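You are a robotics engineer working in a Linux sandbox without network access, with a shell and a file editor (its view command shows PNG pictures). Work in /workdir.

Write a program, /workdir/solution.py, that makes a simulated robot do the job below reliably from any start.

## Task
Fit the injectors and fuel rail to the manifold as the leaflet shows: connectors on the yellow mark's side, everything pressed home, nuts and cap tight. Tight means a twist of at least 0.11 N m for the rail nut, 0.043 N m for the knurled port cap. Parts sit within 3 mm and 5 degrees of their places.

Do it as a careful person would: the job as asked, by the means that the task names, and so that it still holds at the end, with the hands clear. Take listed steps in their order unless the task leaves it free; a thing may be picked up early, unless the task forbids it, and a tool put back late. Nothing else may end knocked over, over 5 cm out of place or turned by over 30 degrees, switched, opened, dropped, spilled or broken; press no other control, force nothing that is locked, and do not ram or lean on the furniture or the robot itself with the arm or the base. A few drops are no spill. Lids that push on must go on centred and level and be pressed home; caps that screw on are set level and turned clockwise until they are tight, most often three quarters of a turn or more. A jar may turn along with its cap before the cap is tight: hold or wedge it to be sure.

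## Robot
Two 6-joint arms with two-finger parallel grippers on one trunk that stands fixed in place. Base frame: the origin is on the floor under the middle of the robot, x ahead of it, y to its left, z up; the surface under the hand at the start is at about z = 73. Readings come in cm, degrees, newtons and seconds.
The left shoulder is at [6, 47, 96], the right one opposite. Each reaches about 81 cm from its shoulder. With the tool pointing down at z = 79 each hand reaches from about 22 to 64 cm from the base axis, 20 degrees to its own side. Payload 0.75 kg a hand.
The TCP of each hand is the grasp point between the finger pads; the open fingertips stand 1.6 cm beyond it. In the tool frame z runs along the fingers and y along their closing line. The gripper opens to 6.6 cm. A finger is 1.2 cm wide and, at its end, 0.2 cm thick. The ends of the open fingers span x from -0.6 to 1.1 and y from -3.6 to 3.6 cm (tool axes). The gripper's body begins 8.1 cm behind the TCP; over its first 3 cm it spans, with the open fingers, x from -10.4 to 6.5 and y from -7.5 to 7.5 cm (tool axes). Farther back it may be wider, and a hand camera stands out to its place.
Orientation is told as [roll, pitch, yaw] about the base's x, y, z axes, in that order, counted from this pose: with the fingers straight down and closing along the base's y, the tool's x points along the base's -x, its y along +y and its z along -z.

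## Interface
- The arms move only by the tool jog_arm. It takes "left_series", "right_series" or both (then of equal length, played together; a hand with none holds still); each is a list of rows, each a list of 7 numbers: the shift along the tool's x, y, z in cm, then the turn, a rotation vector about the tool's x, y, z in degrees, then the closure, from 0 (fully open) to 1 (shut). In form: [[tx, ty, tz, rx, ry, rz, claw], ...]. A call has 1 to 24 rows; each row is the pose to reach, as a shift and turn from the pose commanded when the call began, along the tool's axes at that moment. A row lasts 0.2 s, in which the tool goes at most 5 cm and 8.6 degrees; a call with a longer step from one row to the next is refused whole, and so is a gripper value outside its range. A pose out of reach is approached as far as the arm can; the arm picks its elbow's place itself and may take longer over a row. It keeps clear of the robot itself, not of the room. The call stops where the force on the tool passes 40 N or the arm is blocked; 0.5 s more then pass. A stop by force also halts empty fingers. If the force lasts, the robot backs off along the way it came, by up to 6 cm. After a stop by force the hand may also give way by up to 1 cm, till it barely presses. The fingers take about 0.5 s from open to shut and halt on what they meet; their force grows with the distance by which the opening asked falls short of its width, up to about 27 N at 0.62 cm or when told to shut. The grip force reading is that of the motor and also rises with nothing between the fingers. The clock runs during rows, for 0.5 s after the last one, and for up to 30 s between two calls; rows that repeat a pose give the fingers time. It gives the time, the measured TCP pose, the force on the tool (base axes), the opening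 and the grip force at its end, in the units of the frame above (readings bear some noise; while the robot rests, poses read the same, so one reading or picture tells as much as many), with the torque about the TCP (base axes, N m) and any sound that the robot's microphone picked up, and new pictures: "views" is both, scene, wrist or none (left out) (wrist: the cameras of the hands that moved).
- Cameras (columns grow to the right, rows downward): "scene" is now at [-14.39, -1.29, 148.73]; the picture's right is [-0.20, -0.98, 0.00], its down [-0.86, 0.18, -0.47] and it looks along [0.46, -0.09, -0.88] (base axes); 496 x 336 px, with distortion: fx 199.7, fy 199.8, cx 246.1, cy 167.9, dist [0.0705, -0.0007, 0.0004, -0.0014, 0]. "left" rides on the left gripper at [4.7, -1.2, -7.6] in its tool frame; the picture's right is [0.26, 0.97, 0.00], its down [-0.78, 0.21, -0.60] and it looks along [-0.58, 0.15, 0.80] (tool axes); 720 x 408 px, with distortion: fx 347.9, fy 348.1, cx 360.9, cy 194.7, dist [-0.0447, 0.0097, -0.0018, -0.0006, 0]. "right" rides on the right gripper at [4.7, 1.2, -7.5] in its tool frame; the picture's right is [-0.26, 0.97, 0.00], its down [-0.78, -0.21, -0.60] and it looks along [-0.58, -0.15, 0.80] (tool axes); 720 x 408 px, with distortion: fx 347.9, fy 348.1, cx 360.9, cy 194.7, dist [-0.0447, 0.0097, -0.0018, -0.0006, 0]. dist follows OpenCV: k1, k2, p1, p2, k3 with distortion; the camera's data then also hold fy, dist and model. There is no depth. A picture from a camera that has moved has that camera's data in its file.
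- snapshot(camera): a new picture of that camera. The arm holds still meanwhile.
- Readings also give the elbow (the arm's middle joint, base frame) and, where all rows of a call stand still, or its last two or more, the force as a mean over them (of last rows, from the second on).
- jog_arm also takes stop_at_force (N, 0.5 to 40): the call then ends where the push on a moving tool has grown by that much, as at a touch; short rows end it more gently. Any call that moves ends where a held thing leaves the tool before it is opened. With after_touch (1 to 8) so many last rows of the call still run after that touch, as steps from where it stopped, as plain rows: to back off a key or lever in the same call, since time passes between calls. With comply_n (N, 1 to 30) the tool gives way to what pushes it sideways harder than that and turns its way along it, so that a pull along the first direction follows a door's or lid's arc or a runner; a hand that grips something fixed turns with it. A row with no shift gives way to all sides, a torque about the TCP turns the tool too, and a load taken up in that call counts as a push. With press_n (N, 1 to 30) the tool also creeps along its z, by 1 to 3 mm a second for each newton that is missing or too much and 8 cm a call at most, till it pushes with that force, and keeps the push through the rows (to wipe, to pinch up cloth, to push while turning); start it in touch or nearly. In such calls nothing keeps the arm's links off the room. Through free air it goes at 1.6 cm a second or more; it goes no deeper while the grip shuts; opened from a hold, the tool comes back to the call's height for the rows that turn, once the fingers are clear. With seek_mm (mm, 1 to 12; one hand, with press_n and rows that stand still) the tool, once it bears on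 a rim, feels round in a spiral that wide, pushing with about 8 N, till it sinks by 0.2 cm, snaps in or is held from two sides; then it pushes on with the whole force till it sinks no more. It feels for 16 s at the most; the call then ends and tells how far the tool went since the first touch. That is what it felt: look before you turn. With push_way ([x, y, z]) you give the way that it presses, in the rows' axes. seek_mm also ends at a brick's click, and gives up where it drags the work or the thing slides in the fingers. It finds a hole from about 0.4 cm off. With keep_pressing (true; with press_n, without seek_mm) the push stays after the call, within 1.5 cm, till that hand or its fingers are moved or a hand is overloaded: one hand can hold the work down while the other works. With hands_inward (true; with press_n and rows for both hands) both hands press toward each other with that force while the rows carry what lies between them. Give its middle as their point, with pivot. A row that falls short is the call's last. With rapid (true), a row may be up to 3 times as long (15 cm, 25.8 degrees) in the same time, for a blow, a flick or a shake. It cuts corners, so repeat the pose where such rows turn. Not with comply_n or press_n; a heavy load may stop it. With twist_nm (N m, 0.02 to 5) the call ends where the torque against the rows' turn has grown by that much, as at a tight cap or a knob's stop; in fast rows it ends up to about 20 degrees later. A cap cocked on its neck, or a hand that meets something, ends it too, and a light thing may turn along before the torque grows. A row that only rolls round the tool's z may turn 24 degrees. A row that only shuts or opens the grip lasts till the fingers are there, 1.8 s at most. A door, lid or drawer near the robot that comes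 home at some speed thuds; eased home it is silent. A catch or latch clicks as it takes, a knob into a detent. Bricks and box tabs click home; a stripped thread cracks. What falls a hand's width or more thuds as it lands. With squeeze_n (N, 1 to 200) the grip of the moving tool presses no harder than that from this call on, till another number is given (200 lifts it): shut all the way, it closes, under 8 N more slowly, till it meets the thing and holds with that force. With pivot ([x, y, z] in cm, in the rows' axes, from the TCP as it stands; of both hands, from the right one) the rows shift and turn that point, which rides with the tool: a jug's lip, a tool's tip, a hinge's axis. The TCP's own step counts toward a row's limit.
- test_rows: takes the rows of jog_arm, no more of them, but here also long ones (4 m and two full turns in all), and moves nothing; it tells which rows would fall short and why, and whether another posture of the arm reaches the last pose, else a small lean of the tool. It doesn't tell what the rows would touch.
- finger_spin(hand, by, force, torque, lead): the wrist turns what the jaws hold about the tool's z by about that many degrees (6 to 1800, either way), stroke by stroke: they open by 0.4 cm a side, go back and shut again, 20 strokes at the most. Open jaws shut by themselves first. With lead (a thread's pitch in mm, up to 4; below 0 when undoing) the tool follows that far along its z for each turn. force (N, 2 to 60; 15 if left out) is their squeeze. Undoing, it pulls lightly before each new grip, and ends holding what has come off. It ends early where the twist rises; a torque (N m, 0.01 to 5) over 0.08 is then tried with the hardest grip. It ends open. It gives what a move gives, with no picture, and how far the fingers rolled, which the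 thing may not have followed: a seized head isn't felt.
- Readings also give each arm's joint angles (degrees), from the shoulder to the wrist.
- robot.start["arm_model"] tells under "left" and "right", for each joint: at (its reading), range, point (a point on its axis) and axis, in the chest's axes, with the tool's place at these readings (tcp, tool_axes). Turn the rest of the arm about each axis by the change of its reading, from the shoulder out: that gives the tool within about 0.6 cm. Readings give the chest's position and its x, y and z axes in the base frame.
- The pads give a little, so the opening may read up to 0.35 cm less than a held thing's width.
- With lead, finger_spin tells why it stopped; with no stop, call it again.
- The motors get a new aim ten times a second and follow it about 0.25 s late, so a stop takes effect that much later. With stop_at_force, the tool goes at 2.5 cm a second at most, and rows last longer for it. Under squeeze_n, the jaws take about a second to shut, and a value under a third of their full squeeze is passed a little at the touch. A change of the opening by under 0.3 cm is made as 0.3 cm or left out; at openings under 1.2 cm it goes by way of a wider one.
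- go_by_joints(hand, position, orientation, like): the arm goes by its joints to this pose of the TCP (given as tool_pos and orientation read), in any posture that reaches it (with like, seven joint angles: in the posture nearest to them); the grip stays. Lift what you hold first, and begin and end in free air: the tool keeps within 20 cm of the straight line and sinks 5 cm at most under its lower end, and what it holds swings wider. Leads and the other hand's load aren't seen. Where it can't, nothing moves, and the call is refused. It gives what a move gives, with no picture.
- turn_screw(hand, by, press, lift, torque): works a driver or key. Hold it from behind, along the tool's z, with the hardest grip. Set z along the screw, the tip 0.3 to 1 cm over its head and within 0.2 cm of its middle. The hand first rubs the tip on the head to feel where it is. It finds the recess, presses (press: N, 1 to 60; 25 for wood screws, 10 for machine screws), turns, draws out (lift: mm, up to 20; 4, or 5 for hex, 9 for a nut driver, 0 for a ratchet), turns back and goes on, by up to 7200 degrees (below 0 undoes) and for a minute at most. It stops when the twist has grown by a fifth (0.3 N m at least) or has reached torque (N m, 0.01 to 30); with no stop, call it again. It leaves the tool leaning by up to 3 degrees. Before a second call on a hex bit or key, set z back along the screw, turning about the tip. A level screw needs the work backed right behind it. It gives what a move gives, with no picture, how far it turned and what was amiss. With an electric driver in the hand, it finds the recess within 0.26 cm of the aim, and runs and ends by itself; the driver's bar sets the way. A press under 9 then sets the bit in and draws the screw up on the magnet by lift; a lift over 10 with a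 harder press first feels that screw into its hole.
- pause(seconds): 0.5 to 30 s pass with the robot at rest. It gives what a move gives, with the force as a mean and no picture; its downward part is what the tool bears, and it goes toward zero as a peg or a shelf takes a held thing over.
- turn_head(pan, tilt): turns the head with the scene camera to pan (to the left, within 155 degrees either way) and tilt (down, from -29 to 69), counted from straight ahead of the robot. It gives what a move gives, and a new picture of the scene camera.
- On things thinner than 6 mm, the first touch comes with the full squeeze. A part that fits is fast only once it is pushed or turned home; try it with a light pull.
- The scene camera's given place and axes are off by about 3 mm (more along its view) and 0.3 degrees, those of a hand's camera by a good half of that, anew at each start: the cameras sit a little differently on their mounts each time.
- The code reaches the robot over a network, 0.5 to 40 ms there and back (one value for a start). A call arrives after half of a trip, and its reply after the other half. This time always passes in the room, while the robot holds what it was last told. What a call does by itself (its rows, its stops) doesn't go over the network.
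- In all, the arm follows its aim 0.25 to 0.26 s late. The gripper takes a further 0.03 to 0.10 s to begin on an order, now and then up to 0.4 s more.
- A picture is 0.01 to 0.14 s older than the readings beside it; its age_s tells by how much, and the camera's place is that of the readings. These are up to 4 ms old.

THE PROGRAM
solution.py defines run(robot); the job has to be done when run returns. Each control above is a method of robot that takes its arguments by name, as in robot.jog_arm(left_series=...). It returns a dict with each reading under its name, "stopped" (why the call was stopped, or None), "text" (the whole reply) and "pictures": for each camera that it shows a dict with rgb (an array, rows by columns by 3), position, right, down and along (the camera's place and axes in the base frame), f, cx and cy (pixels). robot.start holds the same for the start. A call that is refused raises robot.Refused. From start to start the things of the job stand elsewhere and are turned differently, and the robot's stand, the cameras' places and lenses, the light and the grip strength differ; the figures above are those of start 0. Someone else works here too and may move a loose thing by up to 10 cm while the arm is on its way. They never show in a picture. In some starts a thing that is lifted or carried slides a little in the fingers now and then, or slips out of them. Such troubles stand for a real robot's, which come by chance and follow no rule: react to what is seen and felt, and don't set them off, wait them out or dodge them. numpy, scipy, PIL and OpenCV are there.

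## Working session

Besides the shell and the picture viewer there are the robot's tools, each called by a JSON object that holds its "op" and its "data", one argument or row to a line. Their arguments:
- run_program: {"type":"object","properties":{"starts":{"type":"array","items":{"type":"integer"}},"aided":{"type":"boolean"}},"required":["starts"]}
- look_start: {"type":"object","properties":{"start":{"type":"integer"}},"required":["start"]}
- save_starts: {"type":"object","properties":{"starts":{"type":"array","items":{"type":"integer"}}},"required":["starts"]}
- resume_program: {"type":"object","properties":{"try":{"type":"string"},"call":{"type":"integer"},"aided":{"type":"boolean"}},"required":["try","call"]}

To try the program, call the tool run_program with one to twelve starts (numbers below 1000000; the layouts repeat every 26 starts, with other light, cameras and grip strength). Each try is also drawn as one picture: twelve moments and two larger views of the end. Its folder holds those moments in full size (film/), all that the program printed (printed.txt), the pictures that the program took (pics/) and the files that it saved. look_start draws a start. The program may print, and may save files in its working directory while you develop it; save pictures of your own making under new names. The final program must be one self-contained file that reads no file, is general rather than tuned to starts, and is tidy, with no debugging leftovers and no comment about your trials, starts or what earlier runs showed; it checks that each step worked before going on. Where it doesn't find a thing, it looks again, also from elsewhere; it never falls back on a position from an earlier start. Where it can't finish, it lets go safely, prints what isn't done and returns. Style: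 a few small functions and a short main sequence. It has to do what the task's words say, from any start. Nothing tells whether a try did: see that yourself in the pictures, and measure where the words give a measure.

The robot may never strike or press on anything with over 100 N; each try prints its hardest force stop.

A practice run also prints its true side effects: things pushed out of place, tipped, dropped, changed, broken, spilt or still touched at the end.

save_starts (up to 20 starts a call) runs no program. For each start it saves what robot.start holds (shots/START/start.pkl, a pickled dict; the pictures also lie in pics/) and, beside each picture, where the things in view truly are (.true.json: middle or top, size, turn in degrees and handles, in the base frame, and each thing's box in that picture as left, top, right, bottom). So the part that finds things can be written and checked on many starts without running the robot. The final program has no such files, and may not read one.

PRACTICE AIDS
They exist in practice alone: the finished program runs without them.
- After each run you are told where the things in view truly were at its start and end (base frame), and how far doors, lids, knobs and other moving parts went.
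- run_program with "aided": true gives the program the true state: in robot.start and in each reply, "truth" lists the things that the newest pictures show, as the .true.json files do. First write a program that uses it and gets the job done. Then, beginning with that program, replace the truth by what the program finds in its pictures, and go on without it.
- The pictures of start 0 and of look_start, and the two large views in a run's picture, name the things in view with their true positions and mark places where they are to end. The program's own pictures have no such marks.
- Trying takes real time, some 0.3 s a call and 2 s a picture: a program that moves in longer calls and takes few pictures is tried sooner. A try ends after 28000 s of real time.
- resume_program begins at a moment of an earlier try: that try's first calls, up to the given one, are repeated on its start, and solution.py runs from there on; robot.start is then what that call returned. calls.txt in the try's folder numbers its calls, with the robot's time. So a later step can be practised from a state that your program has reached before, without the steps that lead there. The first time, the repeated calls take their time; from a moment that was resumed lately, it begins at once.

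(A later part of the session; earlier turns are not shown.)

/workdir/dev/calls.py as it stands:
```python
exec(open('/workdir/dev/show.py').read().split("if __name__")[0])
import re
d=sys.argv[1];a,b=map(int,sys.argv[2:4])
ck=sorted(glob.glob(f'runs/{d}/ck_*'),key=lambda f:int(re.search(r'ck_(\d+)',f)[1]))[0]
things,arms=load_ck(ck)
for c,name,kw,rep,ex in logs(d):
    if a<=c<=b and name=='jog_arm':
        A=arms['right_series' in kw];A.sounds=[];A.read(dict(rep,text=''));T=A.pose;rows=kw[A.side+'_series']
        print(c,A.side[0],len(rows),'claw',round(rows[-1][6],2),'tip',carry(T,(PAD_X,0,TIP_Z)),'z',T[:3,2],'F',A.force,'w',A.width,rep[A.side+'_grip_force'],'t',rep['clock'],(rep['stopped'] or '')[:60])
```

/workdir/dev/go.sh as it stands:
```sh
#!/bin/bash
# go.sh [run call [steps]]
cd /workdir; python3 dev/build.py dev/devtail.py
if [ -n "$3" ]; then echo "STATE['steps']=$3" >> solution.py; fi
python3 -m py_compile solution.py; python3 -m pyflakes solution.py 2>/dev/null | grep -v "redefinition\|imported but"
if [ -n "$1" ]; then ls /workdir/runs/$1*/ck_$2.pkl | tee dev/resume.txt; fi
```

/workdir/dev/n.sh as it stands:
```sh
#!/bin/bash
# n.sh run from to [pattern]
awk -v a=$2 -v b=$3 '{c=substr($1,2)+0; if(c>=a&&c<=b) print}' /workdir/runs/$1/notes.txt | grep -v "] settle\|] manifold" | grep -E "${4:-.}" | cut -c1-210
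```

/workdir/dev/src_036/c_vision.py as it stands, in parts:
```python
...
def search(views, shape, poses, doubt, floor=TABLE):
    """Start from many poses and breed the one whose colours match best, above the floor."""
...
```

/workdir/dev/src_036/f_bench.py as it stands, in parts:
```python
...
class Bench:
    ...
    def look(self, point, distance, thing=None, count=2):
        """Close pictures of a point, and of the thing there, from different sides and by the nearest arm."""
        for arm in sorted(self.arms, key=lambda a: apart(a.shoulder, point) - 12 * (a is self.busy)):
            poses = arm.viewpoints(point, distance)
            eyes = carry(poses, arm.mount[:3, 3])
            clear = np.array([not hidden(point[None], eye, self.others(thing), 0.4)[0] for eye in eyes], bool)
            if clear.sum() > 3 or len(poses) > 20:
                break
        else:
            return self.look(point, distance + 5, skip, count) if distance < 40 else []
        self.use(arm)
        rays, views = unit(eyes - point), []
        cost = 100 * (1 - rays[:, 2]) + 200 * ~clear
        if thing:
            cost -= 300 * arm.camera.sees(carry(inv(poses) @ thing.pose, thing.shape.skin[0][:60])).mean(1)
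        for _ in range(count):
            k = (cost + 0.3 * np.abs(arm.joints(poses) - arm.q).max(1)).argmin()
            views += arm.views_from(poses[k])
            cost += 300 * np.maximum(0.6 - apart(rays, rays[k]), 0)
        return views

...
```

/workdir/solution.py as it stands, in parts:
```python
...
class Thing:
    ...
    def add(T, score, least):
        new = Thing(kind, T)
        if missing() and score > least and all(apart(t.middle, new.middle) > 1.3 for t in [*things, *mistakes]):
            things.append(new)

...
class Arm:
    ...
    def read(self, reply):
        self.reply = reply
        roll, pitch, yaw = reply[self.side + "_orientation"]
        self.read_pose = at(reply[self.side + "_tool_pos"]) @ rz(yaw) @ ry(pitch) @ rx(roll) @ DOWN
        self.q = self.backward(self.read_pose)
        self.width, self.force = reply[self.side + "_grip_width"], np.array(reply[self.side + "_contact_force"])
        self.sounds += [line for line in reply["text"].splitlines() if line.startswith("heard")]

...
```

```bash
cd /workdir; cat > dev/lint.py <<'EOF'
import symtable,builtins,sys,ast,re
src=open(sys.argv[1] if len(sys.argv)>1 else '/workdir/solution.py').read()
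top=symtable.symtable(src,'s','exec')
G={s.get_name() for s in top.get_symbols() if s.is_assigned() or s.is_imported() or s.is_namespace()}|set(dir(builtins))
used=set()
def walk(t):
    for s in t.get_symbols():
        if s.is_referenced() and (s.is_global() or t is top):
            used.add(s.get_name())
            if s.get_name() not in G: print('UNDEFINED',s.get_name(),'in',t.get_name(),t.get_lineno())
    for c in t.get_children(): walk(c)
walk(top)
if '-u' in sys.argv:
    print('unused',sorted(G-used-set(dir(builtins))))
    for f in ast.walk(ast.parse(src)):
        if isinstance(f,ast.FunctionDef):
            st={n.id for n in ast.walk(f) if isinstance(n,ast.Name) and isinstance(n.ctx,ast.Store)}|{a.arg for a in f.args.args}
            ld={n.id for n in ast.walk(f) if isinstance(n,ast.Name) and isinstance(n.ctx,ast.Load)}
            if st-ld-{'_','self'}: print(f.name,'unused locals',st-ld-{'_','self'})
    print('long lines',[i+1 for i,l in enumerate(src.split('\n')) if len(l)>120])
EOF
sed -i 's#python3 -m pyflakes.*#python3 dev/lint.py#' dev/go.sh; python3 dev/lint.py; sed -i 's/distance + 5, skip, count/distance + 5, thing, count/' src/f_bench.py; dev/go.sh; for r in 29 38; do echo == $r; awk '/CHECKPOINT before rail/{p=1} /DONE rail/{p=0} p' runs/036_start$r/notes.txt | grep -v "] settle\|] manifold" | cut -c1-190 | head -48; done
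```

```text
UNDEFINED skip in look 1259
== 29
[979] CHECKPOINT before rail cpu 122
[985] inspect rail [0.52] [ 24.89 -15.59  72.92] 0.26 | true [26.7, -15.4] z [73.0, 77.7] tilt 0 yaw -95 mine-true [ 0.   0.6 -0. ]
[985] plan rail right relay cost 0.0 8.89 pitch 7.5 top False hold w2.40s0
[988] hover 0.57 0.79 [-0.06  0.02  0.04] [-0.01  0.7   0.05]
[991] hover 0.55 0.76 [-0.03  0.    0.01] [0.16 0.28 0.03]
[994] shut 2.38 24.1 [-0.06  0.09  0.03] [-0.19 -0.14 -0.09]
[997] SLID 0.45 [ 0.21  0.   -0.08] [ 0.8  22.12 -3.75]
[997]    in hand 21 | true [27.0, -15.5] z [72.7, 81.6] tilt 28 yaw -95 mine-true [-0.5  0.8 -0.4]
[1000]    ! jog_arm stopped in row 23 (right hand): the held thing left the tool; 
[1000] TROUBLE the rail slipped from the fingers
[1000] CHECKPOINT trouble cpu 126
[1008] inspect rail [0.02 0.02 0.03] [ 53.09 -39.52  90.1 ] 128.51 | true [60.1, -26.7] z [73.0, 79.5] tilt 90 yaw -78 mine-true [ -8.4 -13.1   2.3]
[1017] find rail missing 0 [0.12 0.04 0.12 0.05]
[1023] inspect rail [0.03 0.01 0.01] [ 71.26 -39.73  77.66] 173.8 | true [60.1, -26.7] z [73.0, 79.5] tilt 90 yaw -78 mine-true [ -0.2 -14.2   2.8]
[1032] find rail missing 0 [0.16 0.48]
[1038] inspect rail [0.48] [ 63.1  -26.48  73.97] 89.12 | true [60.1, -26.7] z [73.0, 79.5] tilt 90 yaw -78 mine-true [ 0.5  0.6 -0.2]
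[1038] plan rail right relay cost 0.0 23.2 pitch 67.5 top True hold w2.40s0
[1041] hover 0.52 0.84 [ 0.01 -0.01 -0.21] [-0.67  0.39  0.28]
[1044] hover 0.47 0.84 [ 0.02 -0.01 -0.03] [-0.14  0.37 -0.02]
[1047] shut 2.38 23.6 [-0.08  0.03  0.06] [-0.19 -0.42  0.31]
[1050] SLID 0.77 [-0.21 -0.01 -0.32] [-0.71  3.73  0.73]
[1050]    in hand 84 | true [59.8, -26.8] z [75.0, 81.8] tilt 90 yaw -78 mine-true [ 0.8  0.5 -0.6]
[1055] in hand 0.76 [-0.06  0.03 -0.05] [-0.64  0.12  0.8 ]
[1055]    in hand 90 | true [60.1, -44.5] z [76.1, 83.2] tilt 96 yaw 171 mine-true [ 0.2  0.2 -0.7]
[1069] inspect rail [0.46] [ 59.8  -45.86  73.97] 89.75 | true [60.4, -44.1] z [73.0, 79.5] tilt 90 yaw 174 mine-true [ 0.5  0.6 -0.2]
[1069] plan rail right relay cost 0.25 8.95 pitch 30.0 top True hold w2.40s0
[1072] hover 0.64 0.45 [-0.04  0.01 -0.14] [ 1.85 -0.01 -0.12]
[1075] hover 0.63 0.46 [0.03 0.06 0.01] [ 0.75 -0.22  0.05]
[1078] shut 2.38 23.9 [ 0.16 -0.04 -0.01] [ 0.09  0.16 -0.24]
[1081] in hand 0.81 [ 0.01 -0.    0.05] [ 0.48 -0.5   0.36]
[1081]    in hand 88 | true [60.2, -44.1] z [74.6, 82.2] tilt 90 yaw 174 mine-true [ 0.4  0.8 -0.2]
[1082]    ! jog_arm stopped in row 23 (right hand): the held thing left the tool; 
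[1082] TROUBLE the rail slipped from the fingers
[1082] CHECKPOINT trouble cpu 158
[1090] inspect rail [0.49] [ 57.85 -47.53  74.03] 90.47 | true [57.4, -45.5] z [73.0, 79.5] tilt 90 yaw -162 mine-true [ 0.4  0.5 -0.2]
[1090] plan rail right relay cost 0.02 9.17 pitch 52.5 top False hold w2.40s0
[1093] hover 0.54 0.88 [ 0.06  0.08 -0.14] [ 0.86 -0.22  0.11]
[1096] hover 0.51 0.84 [ 0.01  0.   -0.05] [ 0.16 -0.11 -0.  ]
[1099] shut 2.38 23.6 [ 0.03  0.01 -0.05] [ 0.5  -0.11  0.13]
[1102] in hand 0.71 [-0.14  0.01  0.06] [ 0.09 -0.78  0.42]
[1102]    in hand 89 | true [57.5, -45.4] z [75.8, 82.3] tilt 90 yaw -161 mine-true [ 0.4  0.7 -0.1]
[1105] in hand 0.34 [-0.01 -0.   -0.03] [-0.29 -1.18  0.14]
[1105]    in hand 2 | true [47.9, -42.4] z [73.0, 81.7] tilt 15 yaw -169 mine-true [-0.1  1.7  0.9]
[1118] inspect rail [0.56] [ 47.35 -39.73  72.93] 0.33 | true [48.2, -42.3] z [73.0, 77.7] tilt 0 yaw -169 mine-true [-0.1  1.1 -0.1]
[1118] plan rail right direct cost 0.01 0.4 pitch 22.5 top True hold w2.20s0
[1121] hover 0.71 0.89 [-0.01 -0.07  0.05] [-1.14  0.28  0.09]
[1124] hover 0.69 0.87 [-0.   -0.04  0.  ] [-0.77 -0.23 -0.  ]
[1128] shut 2.17 23.9 [ 0.03  0.01 -0.05] [ 0.04 -0.22 -0.13]
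== 38
[932] CHECKPOINT before rail cpu 140
[939] inspect rail [0.47] [ 28.07 -34.39  72.89] 0.73 | true [29.6, -33.6] z [73.0, 77.7] tilt 0 yaw -101 mine-true [-0.   0.  -0.1]
[939] plan rail right direct cost 0.0 0.22 pitch 22.5 top True hold w2.20s0
[942] hover 0.75 0.87 [-0.02 -0.07  0.1 ] [-0.26 -0.9   0.01]
[945] hover 0.71 0.86 [ 0.03 -0.04 -0.01] [-0.3  -0.47  0.01]
[948] shut 2.17 32.7 [-0.   -0.02  0.04] [-0.02  0.03  0.09]
[951] in hand 0.91 [-0.02 -0.09 -0.02] [-1.69 -0.3   0.05]
[951]    in hand 4 | true [29.8, -33.5] z [76.1, 81.0] tilt 1 yaw -101 mine-true [-0.1 -0.1 -0.1]
[952]    ! jog_arm stopped in row 5 (right hand): the held thing left the tool; 
[952] TROUBLE the rail slipped from the fingers
[952] CHECKPOINT trouble cpu 143
[961] inspect rail [0.56] [ 31.35 -31.01  72.98] 0.78 | true [32.9, -30.0] z [73.0, 77.7] tilt 0 yaw -93 mine-true [ 0.6 -0.2  0. ]
[961] plan rail right direct cost 0.23 0.28 pitch 22.5 top True hold w2.20s0
[964] hover 0.74 0.87 [ 0.01 -0.06  0.04] [ 0.04 -0.9  -0.01]
[967] hover 0.72 0.84 [ 0.03 -0.01 -0.03] [-0.15 -0.62 -0.  ]
[971] shut 2.17 32.8 [ 0.02 -0.03  0.05] [ 0.11 -0.18  0.06]
[974] in hand 0.93 [-0.06 -0.05  0.02] [-1.56  0.27  0.04]
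[974]    in hand 3 | true [33.1, -29.8] z [76.1, 81.1] tilt 1 yaw -93 mine-true [ 0.4 -0.2 -0.1]
[975]    ! jog_arm stopped in row 6 (right hand): the held thing left the tool; 
[975] TROUBLE the rail slipped from the fingers
[975] CHECKPOINT trouble cpu 146
[983] inspect rail [0.48] [ 31.9  -27.18  77.53] 178.92 | true [29.1, -26.3] z [72.7, 77.7] tilt 179 yaw -84 mine-true [ 1.1 -0.   0.1]
[983] TROUBLE there is no way to get hold of the rail
[983] CHECKPOINT trouble cpu 149
[989] inspect rail [0.53] [ 31.87 -27.21  77.46] 178.58 | true [29.1, -26.3] z [72.7, 77.7] tilt 179 yaw -84 mine-true [ 1.1 -0.1 -0. ]
[989] TROUBLE there is no way to get hold of the rail
[989] CHECKPOINT trouble cpu 151
[995] inspect rail [0.45] [ 31.8  -27.17  77.47] 178.07 | true [29.1, -26.3] z [72.7, 77.7] tilt 179 yaw -84 mine-true [ 1. -0.  0.]
[995] TROUBLE there is no way to get hold of the rail
[995] CHECKPOINT trouble cpu 154
[1001] inspect rail [0.53] [ 31.84 -27.24  77.54] 178.2 | true [29.1, -26.3] z [72.7, 77.7] tilt 179 yaw -84 mine-true [ 1.1 -0.1  0.1]
[1001] TROUBLE there is no way to get hold of the rail
[1001] CHECKPOINT trouble cpu 157
[1007] inspect rail [0.46] [ 31.85 -27.14  77.42] 178.18 | true [29.1, -26.3] z [72.7, 77.7] tilt 179 yaw -84 mine-true [ 1.1  0.  -0. ]
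[1007] TROUBLE there is no way to get hold of the rail
[1008] cpu 159.93
```

```bash
cd /workdir && python3 dev/t92.py 036 2>&1 | sed 's/ w1\./ w./g; s/0\.\([0-9][0-9]\)/.\1/g' | cut -c1-420; grep -h "DONE injector" runs/036_*/notes.txt | sed 's/.*tilt/tilt/' | awk '{print $4}' | sort -n | uniq -c | tr '\n' ' '
```

```text
start29 648 right 0.0 [-2.69, -7.25] 0.0(.00 .00 .00 w2.25) -0.1(-.00 -.03 .03 w.19) 2.3(.03 -.06 .03 w.17) 2.7(-.01 .02 .10 w.15) 2.7(.00 .02 .12 w.15) 2.8(-.01 .18 .26 w.14) 2.8(.01 .21 .25 w.14) 2.8(-.01 .22 .25 w2.34) 2.8(.18 .06 -2.71 w2.34)
start52 561 right 22.5 [-.36, -2.76] -0.0(-.00 -.00 -.00 w2.23) 0.0(-.00 -.05 .09 w.22) -0.1(.01 -.03 .11 w.22) 0.1(.01 -.03 .12 w.22) 0.0(-.09 .06 .20 w.22) 0.0(-.08 .05 .22 w.22) 0.1(-.24 -.07 .42 w2.32) 0.3(.88 -.13 -2.21 w2.32)
start52 871 right 0.0 [-0.9, -5.09] 0.0(-.00 .00 -.00 w2.23) -0.4(.02 .00 .12 w.08) -0.4(.01 .11 .17 w.10) -0.5(-.02 .10 .20 w.10) -0.5(-.02 .10 .20 w.10) -0.6(-.01 .02 .29 w.15) -0.6(-.01 .04 .29 w.15) -0.3(-.00 .09 .28 w2.14) -0.3(-.03 .13 -2.80 w2.14)
      1 -97       1 -95       1 -93       2 -92      11 -91      12 -90       4 -89 
```

```bash
cd /workdir && grep -n "TROUBLE" runs/036_start49/notes.txt | head -3; dev/n.sh 036_start49 480 760 | tail -n +1 | cut -c1-170 | head -60
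```

```text
145:[453] TROUBLE the injector slipped from the fingers
281:[759] TROUBLE the injector does not turn to the yellow mark's side
355:[947] TROUBLE the injector does not turn to the yellow mark's side
[480] in hand 0.68 [-0.04  0.01 -0.06] [0.21 0.43 0.57]
[480]    in hand 1 | true [46.2, 5.3] z [80.1, 87.2] tilt 2 yaw -149 mine-true [-0.2 -0.3 -0.1]
[484] in hand 0.73 [-0.03 -0.   -0.06] [-0.74 -0.35 -0.9 ]
[484]    in hand 1 | true [46.0, 4.9] z [78.5, 85.6] tilt 1 yaw -150 mine-true [-0.2 -0.2 -0.1]
[488] in hand 0.73 [0.01 0.01 0.03] [ 0.85 -0.49  2.01]
[488]    in hand 1 | true [46.0, 4.9] z [76.9, 84.0] tilt 1 yaw -149 mine-true [-0.3 -0.2 -0. ]
[488] lowered [-0.    0.06  0.79] [-3.8  5.1  4.4]
[491] plan stroke left 0.05 15.0 4
[499] to turn 0.26
[507] check seat injector True 2 0.79 0.7 [0.01 0.04 0.3 ] 0 0.18 | true [45.5, 4.0] z [76.2, 83.2] tilt 0 yaw -90 mine-true [-0.1 -0.3  0.2]
[507] plan stroke left 0.04 15.0 1
[515] to turn -0.18
[519]    ! jog_arm heard: snap
[519] push 6.0 [ 5. 11. 16. 18.] [0.02 0.02 0.03 0.12] [0.02 0.11] [-0.2 -0.2 23.9]
[529] check seat injector True 2 0.79 0.73 [-0.01  0.    0.1 ] 0 -0.31 | true [45.5, 4.0] z [76.1, 83.1] tilt 0 yaw -91 mine-true [-0.1 -0.3  0.1]
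[529] DONE injector | true [45.5, 4.0] z [76.1, 83.1] tilt 0 yaw -91 mine-true [-0.1 -0.3 -0. ]
[529] CHECKPOINT before injector cpu 83
[535] inspect injector [0.51] [36.44 40.03 73.84] 89.98 | true [34.7, 43.3] z [73.0, 74.7] tilt 90 yaw 0 mine-true [-0.1  0.  -0.1]
[535] plan injector left direct cost 0.53 1.44 pitch 52.5 top True hold w1.25s0
[538] hover 0.67 0.66 [ 0.03 -0.08  0.  ] [ 0.07  0.51 -0.37]
[541] hover 0.66 0.66 [-0.01 -0.    0.  ] [ 0.   -0.15 -0.08]
[545] shut 1.23 32.1 [0.05 0.09 0.04] [0.09 0.11 0.23]
[548] in hand 0.88 [-0.01 -0.01 -0.02] [-1.01 -0.55  0.06]
[548]    in hand 90 | true [34.8, 43.5] z [76.3, 78.0] tilt 90 yaw 112 mine-true [-0.1 -0.1 -0. ]
[552] in hand 0.62 [ 0.11 -0.03 -0.18] [-0.99 -3.95  0.1 ]
[552]    in hand 5 | true [46.4, -2.8] z [79.5, 86.7] tilt 5 yaw 165 mine-true [-0.  -0.2  0.1]
[558] in hand 0.66 [ 0.    0.01 -0.01] [-0.29 -2.33  0.14]
[558]    in hand 3 | true [46.7, -2.9] z [78.6, 85.8] tilt 3 yaw 165 mine-true [-0.  -0.3  0.1]
[564] in hand 0.6 [-0.11  0.04 -0.19] [-0.69 -4.26 -2.18]
[564]    in hand 3 | true [47.1, -3.3] z [77.7, 84.9] tilt 3 yaw 165 mine-true [ 0.  -0.3 -0.1]
[564] lowered [ 0.4  -0.28  1.67] [-5.1 10.3  9.1]
[567] in hand 0.67 [-0.11  0.03 -0.17] [-0.2  -0.99  0.24]
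[567]    in hand 5 | true [47.0, -3.3] z [78.0, 85.3] tilt 4 yaw 165 mine-true [ 0.1 -0.3 -0.3]
[573] in hand 0.72 [-0.   -0.    0.02] [-0.35 -1.7  -0.26]
[573]    in hand 1 | true [46.7, -3.0] z [77.7, 84.7] tilt 0 yaw 167 mine-true [ 0.1 -0.3 -0.2]
[573] lowered [ 0.06 -0.02  1.46] [-4.2  8.2  7.2]
[576] in hand 0.7 [-0.04  0.02 -0.07] [0.59 1.32 0.71]
[576]    in hand 1 | true [46.7, -3.0] z [76.9, 84.0] tilt 2 yaw 167 mine-true [ 0.  -0.3 -0.2]
[576] lowered [ 0.03 -0.01  0.62] [-1.5  3.2  3.2]
[578] plan stroke right 0.2 22.5 7
[589]    ! jog_arm heard: snap
[590] to turn 1.04
[599] check seat injector True 2 0.86 0.66 [0.   0.04 0.06] 0 -102.44 | true [46.7, -3.0] z [76.1, 83.1] tilt 0 yaw 168 mine-true [ 0.  -0.3  0.1]
[599] plan stroke right 0.1 22.5 7
[608] to turn 0.76
[617] check seat injector True 2 0.85 0.62 [-0.    0.03  0.1 ] 0 -102.2 | true [46.7, -3.0] z [76.1, 83.1] tilt 0 yaw 168 mine-true [ 0.  -0.3  0.1]
[617] plan stroke right 0.1 22.5 7
[628] to turn 0.64
[637] check seat injector True 2 0.85 0.64 [-0.01  0.03  0.09] 0 -102.3 | true [46.7, -3.0] z [76.1, 83.1] tilt 0 yaw 168 mine-true [ 0.  -0.3  0.1]
[637] plan stroke right 0.1 22.5 7
[645] to turn 0.7
[654] check seat injector True 2 0.87 0.64 [-0.    0.03  0.11] 0 -102.42 | true [46.7, -3.0] z [76.1, 83.1] tilt 0 yaw 168 mine-true [ 0.  -0.3  0.1]
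[654] plan stroke right 0.1 22.5 7
[663] to turn 0.72
[672] check seat injector True 2 0.86 0.65 [0.05 0.02 0.07] 0 -101.98 | true [46.7, -3.0] z [76.1, 83.1] tilt 0 yaw 168 mine-true [ 0.  -0.3  0.1]
[672] plan stroke right 0.1 22.5 7
[683] to turn 1.0
[692] check seat injector True 2 0.87 0.65 [-0.01  0.04  0.09] 0 -102.42 | true [46.7, -3.0] z [76.1, 83.1] tilt 0 yaw 168 mine-true [ 0.  -0.3  0.1]
[692] plan stroke right 0.1 22.5 7
[702] to turn 1.07
```

```bash
cd /workdir && for b in 034 036; do python3 dev/t92.py $b all 2>&1; done > /tmp/t92.txt; python3 - <<'EOF'
import re,numpy as np
rows=[]
for l in open('/tmp/t92.txt'):
    y=eval(re.search(r'\[.*?\]',l)[0]);e=np.array(re.findall(r'(\S+)\((\S+) (\S+) (\S+) w(\S+)\)',l),float)
    s=e[e[:,4]<1.7]
    if len(y)<2 or not len(s): continue
    tw=y[1]-y[0]-(s[-1,0]-s[0,0])
    rows.append((abs(tw),f"{l.split()[0][5:]:>2} p{l.split()[3]:>4} tw {tw:5.1f} w0 {s[0,4]:.2f} wmin {s[:,4].min():.2f} dz {s[:,3].max()-s[0,3]:.2f} dx {np.ptp(s[:,1]):.2f} dy {np.ptp(s[:,2]):.2f} n{len(s)} open {np.abs(e[len(s)+1,1:4]-s[-1,1:4]).round(1)}"))
rows.sort(reverse=True)
for a,b in zip(rows[:33],rows[33:]+[(0,'')]*9): print(a[1],' | ',b[1][:45])
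EOF
```

```text
29 p 0.0 tw  -7.5 w0 1.19 wmin 1.14 dz 0.23 dx 0.04 dy 0.27 n6 open [0. 0. 0.]  |  49 p15.0 tw  -0.5 w0 1.20 wmin 1.18 dz 0.10 d
20 p 7.5 tw  -5.1 w0 1.23 wmin 1.23 dz 0.15 dx 0.08 dy 0.18 n5 open [0. 0. 0.]  |  20 p 7.5 tw   0.5 w0 1.20 wmin 1.20 dz 0.14 d
10 p 7.5 tw   4.6 w0 1.22 wmin 1.12 dz 0.72 dx 0.23 dy 0.05 n8 open [0.2 0.  0.2]  |   8 p 7.5 tw   0.5 w0 1.22 wmin 1.22 dz 0.15 d
 9 p 0.0 tw   4.6 w0 1.21 wmin 1.06 dz 0.62 dx 0.12 dy 0.14 n7 open [0.1 0.1 0. ]  |   5 p15.0 tw  -0.5 w0 1.22 wmin 1.22 dz 0.17 d
52 p 0.0 tw  -4.0 w0 1.08 wmin 1.08 dz 0.17 dx 0.04 dy 0.11 n6 open [0. 0. 0.]  |  10 p 0.0 tw   0.4 w0 1.22 wmin 1.22 dz 0.40 d
14 p 0.0 tw   3.9 w0 1.22 wmin 1.11 dz 0.45 dx 0.08 dy 0.05 n5 open [0.1 0.2 0. ]  |  11 p 7.5 tw  -0.4 w0 1.22 wmin 1.22 dz 0.14 d
11 p 0.0 tw  -2.9 w0 1.22 wmin 1.09 dz 0.39 dx 0.10 dy 0.12 n6 open [0.  0.1 0. ]  |  47 p 7.5 tw  -0.4 w0 1.12 wmin 1.12 dz 0.12 d
10 p 0.0 tw  -2.7 w0 1.22 wmin 1.22 dz 0.36 dx 0.07 dy 0.19 n7 open [0.  0.  0.2]  |  38 p 7.5 tw   0.4 w0 1.14 wmin 1.14 dz 0.16 d
52 p22.5 tw  -2.4 w0 1.22 wmin 1.22 dz 0.13 dx 0.10 dy 0.11 n5 open [0.2 0.1 0.2]  |  17 p 0.0 tw  -0.4 w0 1.22 wmin 1.22 dz 0.16 d
 9 p15.0 tw  -2.2 w0 1.21 wmin 1.19 dz 0.26 dx 0.17 dy 0.05 n6 open [0. 0. 0.]  |  29 p 7.5 tw  -0.3 w0 1.23 wmin 1.12 dz 0.23 d
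 9 p45.0 tw   2.0 w0 1.22 wmin 1.22 dz 0.17 dx 0.32 dy 0.05 n7 open [0. 0. 0.]  |  33 p15.0 tw  -0.3 w0 1.23 wmin 1.23 dz 0.18 d
47 p 0.0 tw  -1.9 w0 1.15 wmin 1.15 dz 0.16 dx 0.08 dy 0.04 n7 open [0.1 0.1 0.3]  |  45 p 0.0 tw  -0.3 w0 1.22 wmin 1.22 dz 0.15 d
41 p22.5 tw  -1.6 w0 1.21 wmin 1.21 dz 0.20 dx 0.12 dy 0.06 n6 open [0.2 0.  0.1]  |  27 p 0.0 tw  -0.3 w0 1.08 wmin 1.08 dz 0.17 d
10 p22.5 tw   1.5 w0 1.22 wmin 1.22 dz 0.10 dx 0.34 dy 0.09 n7 open [0.2 0.1 0. ]  |  27 p 0.0 tw  -0.3 w0 1.20 wmin 1.14 dz 0.29 d
47 p 0.0 tw  -1.5 w0 1.12 wmin 1.12 dz 0.15 dx 0.05 dy 0.08 n6 open [0.  0.  0.1]  |  45 p30.0 tw   0.3 w0 1.22 wmin 1.22 dz 0.18 d
33 p 0.0 tw   1.5 w0 1.10 wmin 1.10 dz 0.12 dx 0.04 dy 0.11 n5 open [0.  0.1 0. ]  |  41 p30.0 tw  -0.3 w0 1.21 wmin 1.21 dz 0.25 d
11 p22.5 tw  -1.4 w0 1.22 wmin 1.22 dz 0.24 dx 0.16 dy 0.11 n7 open [0.1 0.  0. ]  |  52 p 7.5 tw  -0.3 w0 1.22 wmin 1.22 dz 0.17 d
33 p 7.5 tw  -1.3 w0 1.23 wmin 1.12 dz 0.35 dx 0.05 dy 0.10 n6 open [0.  0.1 0. ]  |   8 p 0.0 tw   0.3 w0 1.21 wmin 1.21 dz 0.20 d
20 p 0.0 tw  -1.2 w0 1.20 wmin 1.20 dz 0.13 dx 0.08 dy 0.02 n7 open [0. 0. 0.]  |  14 p 0.0 tw  -0.3 w0 1.22 wmin 1.15 dz 0.27 d
45 p 7.5 tw  -1.1 w0 1.22 wmin 1.22 dz 0.17 dx 0.03 dy 0.13 n6 open [0.  0.  0.1]  |   9 p30.0 tw  -0.2 w0 1.22 wmin 1.22 dz 0.19 d
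52 p 0.0 tw  -1.1 w0 1.08 wmin 1.08 dz 0.14 dx 0.05 dy 0.04 n7 open [0.1 0.1 0.1]  |   8 p 7.5 tw   0.2 w0 1.21 wmin 1.21 dz 0.13 d
14 p 7.5 tw  -1.1 w0 1.22 wmin 1.22 dz 0.26 dx 0.27 dy 0.17 n8 open [0. 0. 0.]  |  29 p 7.5 tw  -0.2 w0 1.23 wmin 1.23 dz 0.14 d
 5 p30.0 tw   1.0 w0 1.22 wmin 1.22 dz 0.18 dx 0.10 dy 0.08 n5 open [0. 0. 0.]  |  14 p 0.0 tw  -0.1 w0 1.22 wmin 1.22 dz 0.18 d
29 p 7.5 tw  -0.9 w0 1.23 wmin 1.22 dz 0.19 dx 0.11 dy 0.11 n7 open [0. 0. 0.]  |   5 p30.0 tw  -0.1 w0 1.22 wmin 1.22 dz 0.18 d
17 p15.0 tw   0.9 w0 1.22 wmin 1.22 dz 0.10 dx 0.04 dy 0.04 n6 open [0.  0.1 0.1]  |  41 p30.0 tw   0.1 w0 1.21 wmin 1.21 dz 0.15 d
41 p22.5 tw   0.8 w0 1.21 wmin 1.21 dz 0.19 dx 0.23 dy 0.03 n5 open [0.3 0.1 0.2]  |  47 p15.0 tw   0.1 w0 1.23 wmin 1.23 dz 0.14 d
17 p 0.0 tw   0.8 w0 1.22 wmin 1.22 dz 0.12 dx 0.09 dy 0.03 n5 open [0.1 0.  0.1]  |  38 p 0.0 tw  -0.1 w0 1.14 wmin 1.14 dz 0.11 d
27 p15.0 tw  -0.7 w0 1.23 wmin 1.20 dz 0.23 dx 0.15 dy 0.17 n7 open [0.1 0.  0.2]  |  11 p 7.5 tw  -0.0 w0 1.22 wmin 1.22 dz 0.15 d
17 p 7.5 tw  -0.7 w0 1.22 wmin 1.22 dz 0.14 dx 0.03 dy 0.04 n5 open [0.  0.1 0.1]  |  27 p15.0 tw   0.0 w0 1.23 wmin 1.23 dz 0.14 d
38 p 7.5 tw  -0.6 w0 1.22 wmin 1.22 dz 0.16 dx 0.24 dy 0.06 n13 open [0.1 0.  0.2]  |   8 p 7.5 tw  -0.0 w0 1.22 wmin 1.22 dz 0.15 d
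20 p 7.5 tw   0.5 w0 1.23 wmin 1.23 dz 0.18 dx 0.11 dy 0.10 n6 open [0. 0. 0.]  |  33 p 0.0 tw   0.0 w0 1.08 wmin 1.08 dz 0.20 d
 5 p15.0 tw   0.5 w0 1.22 wmin 1.22 dz 0.12 dx 0.23 dy 0.06 n7 open [0.1 0.  0. ]  |  
38 p 7.5 tw  -0.5 w0 1.14 wmin 1.14 dz 0.17 dx 0.03 dy 0.06 n6 open [0.  0.  0.1]  |  
```

```bash
cd /workdir && python3 dev/calls.py 036_start49 578 591 | cut -c1-150; python3 dev/calls.py 034_start11 995 1008 | cut -c1-150;  grep -n TROUBLE runs/036_start45/notes.txt
```

```text
578 l 4 claw 0.65 tip [46.71 -4.27 86.53] z [ 0.88 -0.23 -0.41] F [  7.8 -13.6  -8.2] w 2.32 0.0 t 876.2 
579 l 14 claw 0.0 tip [52.83 40.58 99.86] z [ 0.52  0.48 -0.71] F [11.3 -4.7 -1.1] w 6.61 0.0 t 879.5 
580 l 14 claw 0.0 tip [ 26.26  54.82 100.73] z [ 0.   -0.04 -1.  ] F [0.9 0.4 2.9] w 6.61 0.0 t 882.9 
581 r 21 claw 0.66 tip [46.64 -4.4  84.2 ] z [ 0.37 -0.1  -0.92] F [-5.8 -8.6  1.9] w 2.27 0.1 t 887.6 
584 r 3 claw 0.66 tip [46.76 -4.72 81.38] z [ 0.37 -0.11 -0.92] F [1.2 4.  4.1] w 2.27 0.1 t 889.8 
585 r 4 claw 0.66 tip [46.87 -4.74 81.58] z [ 0.37 -0.1  -0.93] F [1.5 2.  4.4] w 2.27 0.0 t 891.1 
586 r 4 claw 0.66 tip [46.62 -4.52 81.71] z [ 0.37 -0.1  -0.92] F [2.4 3.2 3.6] w 2.27 0.0 t 892.5 
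587 r 4 claw 0.66 tip [46.84 -4.41 81.9 ] z [ 0.37 -0.1  -0.92] F [2.3 3.6 3.9] w 2.27 0.1 t 893.8 
588 r 4 claw 0.66 tip [46.73 -4.42 81.73] z [ 0.37 -0.1  -0.92] F [-0.3  0.2  3.9] w 2.27 0.0 t 895.1 
589 r 4 claw 1.0 tip [46.63 -4.33 81.67] z [ 0.37 -0.1  -0.92] F [4.6 5.7 7.7] w 1.23 32.0 t 896.6 
590 r 15 claw 1.0 tip [46.37 -4.22 81.65] z [ 0.01  0.38 -0.93] F [-13.4 -11.4   1.6] w 1.23 31.7 t 900.2 
591 r 4 claw 0.65 tip [46.37 -4.22 81.65] z [ 0.01  0.38 -0.93] F [-2.6 -2.2  2.6] w 2.32 0.1 t 901.5 
995 r 1 claw 1.0 tip [ 41.77 -15.28  83.73] z [-0.02 -0.39 -0.92] F [3.  1.7 7.7] w 2.15 29.8 t 1499.8 
996 r 3 claw 1.0 tip [ 41.78 -15.32  83.2 ] z [-0.02 -0.39 -0.92] F [-0.1 -1.9  6.1] w 2.15 29.5 t 1500.9 
997 r 3 claw 1.0 tip [ 41.81 -15.33  82.96] z [-0.02 -0.39 -0.92] F [ 8.5  8.4 19.3] w 2.15 30.5 t 1502.0 
998 r 3 claw 1.0 tip [ 41.81 -15.33  82.95] z [-0.02 -0.38 -0.92] F [ -8.1 -11.1  20.1] w 2.15 29.3 t 1503.1 
999 r 3 claw 1.0 tip [ 41.81 -15.34  82.93] z [-0.02 -0.38 -0.92] F [-4.6 -6.9 24.9] w 2.15 29.6 t 1504.2 
1000 r 3 claw 1.0 tip [ 41.63 -15.52  81.47] z [-0.05 -0.39 -0.92] F [ 3.3 -0.2 16. ] w 1.85 29.8 t 1505.3 
1001 r 3 claw 1.0 tip [ 41.61 -15.52  81.16] z [-0.05 -0.38 -0.92] F [ 6.6  2.5 17.6] w 1.82 29.8 t 1506.5 
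1002 r 3 claw 1.0 tip [ 41.53 -15.63  80.5 ] z [-0.06 -0.38 -0.92] F [13.2  7.3 16.5] w 1.65 29.9 t 1507.5 
1003 r 3 claw 1.0 tip [ 41.47 -15.79  79.92] z [-0.07 -0.38 -0.92] F [10.9  3.  13.9] w 1.52 30.0 t 1508.7 
1004 r 3 claw 1.0 tip [ 41.44 -15.86  79.6 ] z [-0.07 -0.38 -0.92] F [17.3 10.8 15.6] w 1.45 29.3 t 1509.8 
1005 r 3 claw 1.0 tip [ 41.32 -15.95  79.27] z [-0.09 -0.37 -0.92] F [14.7  6.5 18.4] w 1.39 30.1 t 1510.9 
1006 r 3 claw 1.0 tip [ 41.31 -15.97  79.22] z [-0.09 -0.37 -0.92] F [ 4.6 -5.3 21.6] w 1.39 30.2 t 1512.0 
1007 r 3 claw 1.0 tip [ 41.14 -16.09  78.7 ] z [-0.12 -0.36 -0.93] F [ 9.2 -2.  28.5] w 1.35 29.9 t 1513.1 
1008 r 3 claw 1.0 tip [ 41.29 -16.63  79.45] z [-0.09 -0.42 -0.91] F [ -1.1  -5.5 -29.7] w 1.25 29.8 t 1514.2 
144:[424] TROUBLE the seal slipped from the fingers
154:[447] TROUBLE the seal is not down on its seat
330:[838] TROUBLE the injector has slid too far in the fingers
358:[895] TROUBLE the fingers missed the injector
364:[910] TROUBLE there is no way to get hold of the injector
```

```bash
cd /workdir && dev/n.sh 036_start45 400 490 | cut -c1-180; dev/n.sh 036_start45 795 912 | cut -c1-180
```

```text
[401] hover 0.67 0.85 [-0.01 -0.01  0.06] [0.56 0.16 0.01]
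[407] shut 1.71 3.1 [ 0.07 -0.07  0.03] [ 0.34  0.31 -0.19]
[410] in hand 0.93 [-0.02  0.   -0.09] [-0.05 -1.73 -0.01]
[410]    in hand 1 | true [38.7, 0.5] z [76.0, 77.1] tilt 0 yaw -90 mine-true [ 0.8  0.2 -0. ]
[414] in hand 0.69 [-0.11  0.05 -0.07] [-0.76  3.65  0.19]
[414]    in hand 5 | true [46.3, -22.1] z [80.0, 81.5] tilt 11 yaw 19 mine-true [0.8 0.4 0.1]
[418] in hand 0.72 [ 0.08 -0.03 -0.24] [-0.14  5.21  0.06]
[418]    in hand 5 | true [46.4, -22.0] z [78.0, 79.3] tilt 6 yaw 19 mine-true [ 0.8  0.3 -0.2]
[424]    ! jog_arm stopped in row 4 (right hand): the held thing left the tool; 
[424] TROUBLE the seal slipped from the fingers
[424] CHECKPOINT trouble cpu 70
[433] check seat seal True 2 0.8 0.44 [0.08 0.23 0.35] 22 -35.47 | true [46.5, -22.0] z [76.3, 79.0] tilt 85 yaw 48 mine-true [ 0.8  0.3 -0.1]
[436] before press | true [46.5, -22.0] z [76.3, 79.0] tilt 85 yaw 48 mine-true [ 0.8  0.3 -0.4]
[445] push 6.0 [ 8. 14. 19. 22.] [0.16 0.19 0.24 0.27] [0.03 0.01] [ 3.2  0.4 28.1]
[446] pressed 0.37 tilt 7.85
[447] TROUBLE the seal is not down on its seat
[447] CHECKPOINT trouble cpu 71
[454] check seat seal True 2 0.83 0.44 [-0.19 -0.09  0.48] 16 136.93 | true [46.5, -22.0] z [76.4, 79.0] tilt 90 yaw 54 mine-true [0.7 0.3 0.1]
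[457] before press | true [46.5, -22.0] z [76.4, 79.0] tilt 90 yaw 54 mine-true [ 0.8  0.3 -0.4]
[470] push 6.0 [ 0. 10. 15. 17. 22.] [0.76 1.06 1.06 1.07 1.06] [-0.15 -0.36] [ 2.5 -0.1 28.3]
[471] pressed -0.49 tilt 16.24
[478] check seat seal True 2 0.83 0.42 [-0.17  0.19  0.28] 24 23.53 | true [46.5, -22.0] z [76.4, 79.0] tilt 103 yaw 117 mine-true [ 0.8  0.3 -0.2]
[478] DONE seal | true [46.5, -22.0] z [76.4, 79.0] tilt 103 yaw 117 mine-true [ 0.8  0.3 -0.4]
[478] CHECKPOINT before injector cpu 72
[485] inspect injector [0.44] [60.75 10.96 73.69] 89.15 | true [60.6, 14.2] z [73.0, 74.7] tilt 90 yaw -44 mine-true [ 1.5 -0.1 -0.1]
[485] plan injector left relay cost 0.44 4.54 pitch 82.48 top True hold w1.10s0
[488] hover 0.58 0.59 [ 0.05  0.01 -0.01] [-0.1   0.14 -0.07]
[804] inspect injector [0.39] [47.65 14.74 73.78] 90.09 | true [44.8, 11.6] z [73.0, 74.7] tilt 90 yaw 107 mine-true [ 0.1  0.7 -0.1]
[804] plan injector right direct cost 1.25 0.41 pitch 52.5 top True hold w1.25s0
[809] hover 0.72 0.63 [-0.05  0.04  0.1 ] [-0.14  0.17 -0.03]
[812] hover 0.7 0.6 [ 0.   -0.01  0.  ] [ 0.   -0.17 -0.1 ]
[816] shut 1.22 22.9 [-0.06  0.05  0.04] [ 0.13 -0.15  0.36]
[819] in hand 0.78 [ 0.07  0.01 -0.06] [-1.5  -0.33  0.63]
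[819]    in hand 90 | true [44.8, 11.4] z [75.5, 77.3] tilt 90 yaw 105 mine-true [-0.   0.7  0.1]
[823] in hand 0.73 [-0.07 -0.01 -0.1 ] [0.3  3.75 1.06]
[823]    in hand 5 | true [45.1, -21.4] z [80.9, 88.0] tilt 5 yaw -90 mine-true [ 0.8  0.2 -0. ]
[827] in hand 0.79 [-0.01 -0.   -0.04] [-0.09 -0.22 -0.31]
[827]    in hand 0 | true [45.6, -21.9] z [78.7, 85.8] tilt 0 yaw -91 mine-true [ 0.8  0.3 -0. ]
[832] UNSETTLED [0.35 0.26 0.34 0.45 0.46]
[835] SLID 0.49 [-0.07 -0.04 -0.26] [  2.45 -22.04  -2.27]
[835]    in hand 21 | true [45.1, -22.4] z [77.1, 84.4] tilt 20 yaw -91 mine-true [ 0.8  0.3 -0.3]
[835] lowered [-0.41 -0.34  0.9 ] [-5.5  0.5 12. ]
[838] in hand 0.57 [0.03 0.   0.03] [ 0.16 -0.22  1.34]
[838]    in hand 21 | true [45.1, -22.4] z [78.4, 85.7] tilt 20 yaw -91 mine-true [ 0.8  0.3 -0.2]
[838] TROUBLE the injector has slid too far in the fingers
[838] CHECKPOINT trouble cpu 121
[842] in hand 0.87 [0.06 0.01 0.05] [-0.18  0.37 -0.12]
[842]    in hand 90 | true [37.1, -19.1] z [75.8, 77.6] tilt 90 yaw -78 mine-true [ 1.2  0.7 -0.2]
[856] inspect injector [0.43] [ 40.38 -21.1   73.77] 90.07 | true [37.0, -18.9] z [73.0, 74.7] tilt 90 yaw 9 mine-true [ 1.2  0.9 -0.1]
[856] plan injector right direct cost 0.62 2.17 pitch 60.0 top True hold w1.25s0
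[859] hover 0.73 0.71 [0.01 0.07 0.01] [ 0.4   0.2  -0.04]
[862] hover 0.72 0.68 [-0.02  0.    0.01] [ 0.04 -0.03 -0.14]
[866] shut 1.22 23.2 [0.11 0.2  0.  ] [-0.    0.01  0.28]
[869] in hand 0.82 [-0.08 -0.    0.01] [-1.67 -0.71  0.66]
[869]    in hand 90 | true [37.1, -18.6] z [76.0, 77.8] tilt 90 yaw 46 mine-true [ 1.1  0.8 -0. ]
[873] in hand 0.77 [-0.04 -0.   -0.05] [ 0.18 -0.19  0.87]
[873]    in hand 1 | true [47.0, -21.6] z [80.7, 87.7] tilt 1 yaw 135 mine-true [0.9 0.5 0. ]
[877] in hand 0.79 [-0.02  0.   -0.03] [ 0.02 -0.21  0.33]
[877]    in hand 0 | true [47.2, -21.2] z [78.8, 85.9] tilt 0 yaw 134 mine-true [ 0.8  0.4 -0. ]
[882] UNSETTLED [0.23 0.18 0.07 0.27 0.22]
[885] SLID 0.72 [-0.04 -0.02  0.06] [ 8.56 -1.82  0.84]
[885]    in hand 9 | true [46.8, -21.4] z [76.9, 84.4] tilt 9 yaw 134 mine-true [ 0.9  0.4 -0. ]
[885] lowered [-0.32 -0.06  0.89] [-4.8 -4.4  8.6]
[888] plan stroke right 0.01 0.0 8
[895] width 0.0 1.25
[895] TROUBLE the fingers missed the injector
[895] CHECKPOINT trouble cpu 126
[904] check seat injector False 2 0.0 0.36 [-0.    0.12  0.24] 1 73.05 | true [45.5, -14.0] z [76.1, 83.1] tilt 0 yaw -90 mine-true [ 2.6 -6.9  0.1]
[910] inspect injector [0.17 0.28 0.23] [ 50.98 -22.71  73.44] 62.47 | true [45.5, -14.0] z [76.1, 83.1] tilt 0 yaw -90 mine-true [ 4.8 -5.7 -4.5]
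[910] TROUBLE there is no way to get hold of the injector
[910] CHECKPOINT trouble cpu 143
[910] Traceback (most recent call last):
[910] cpu 143.13
```

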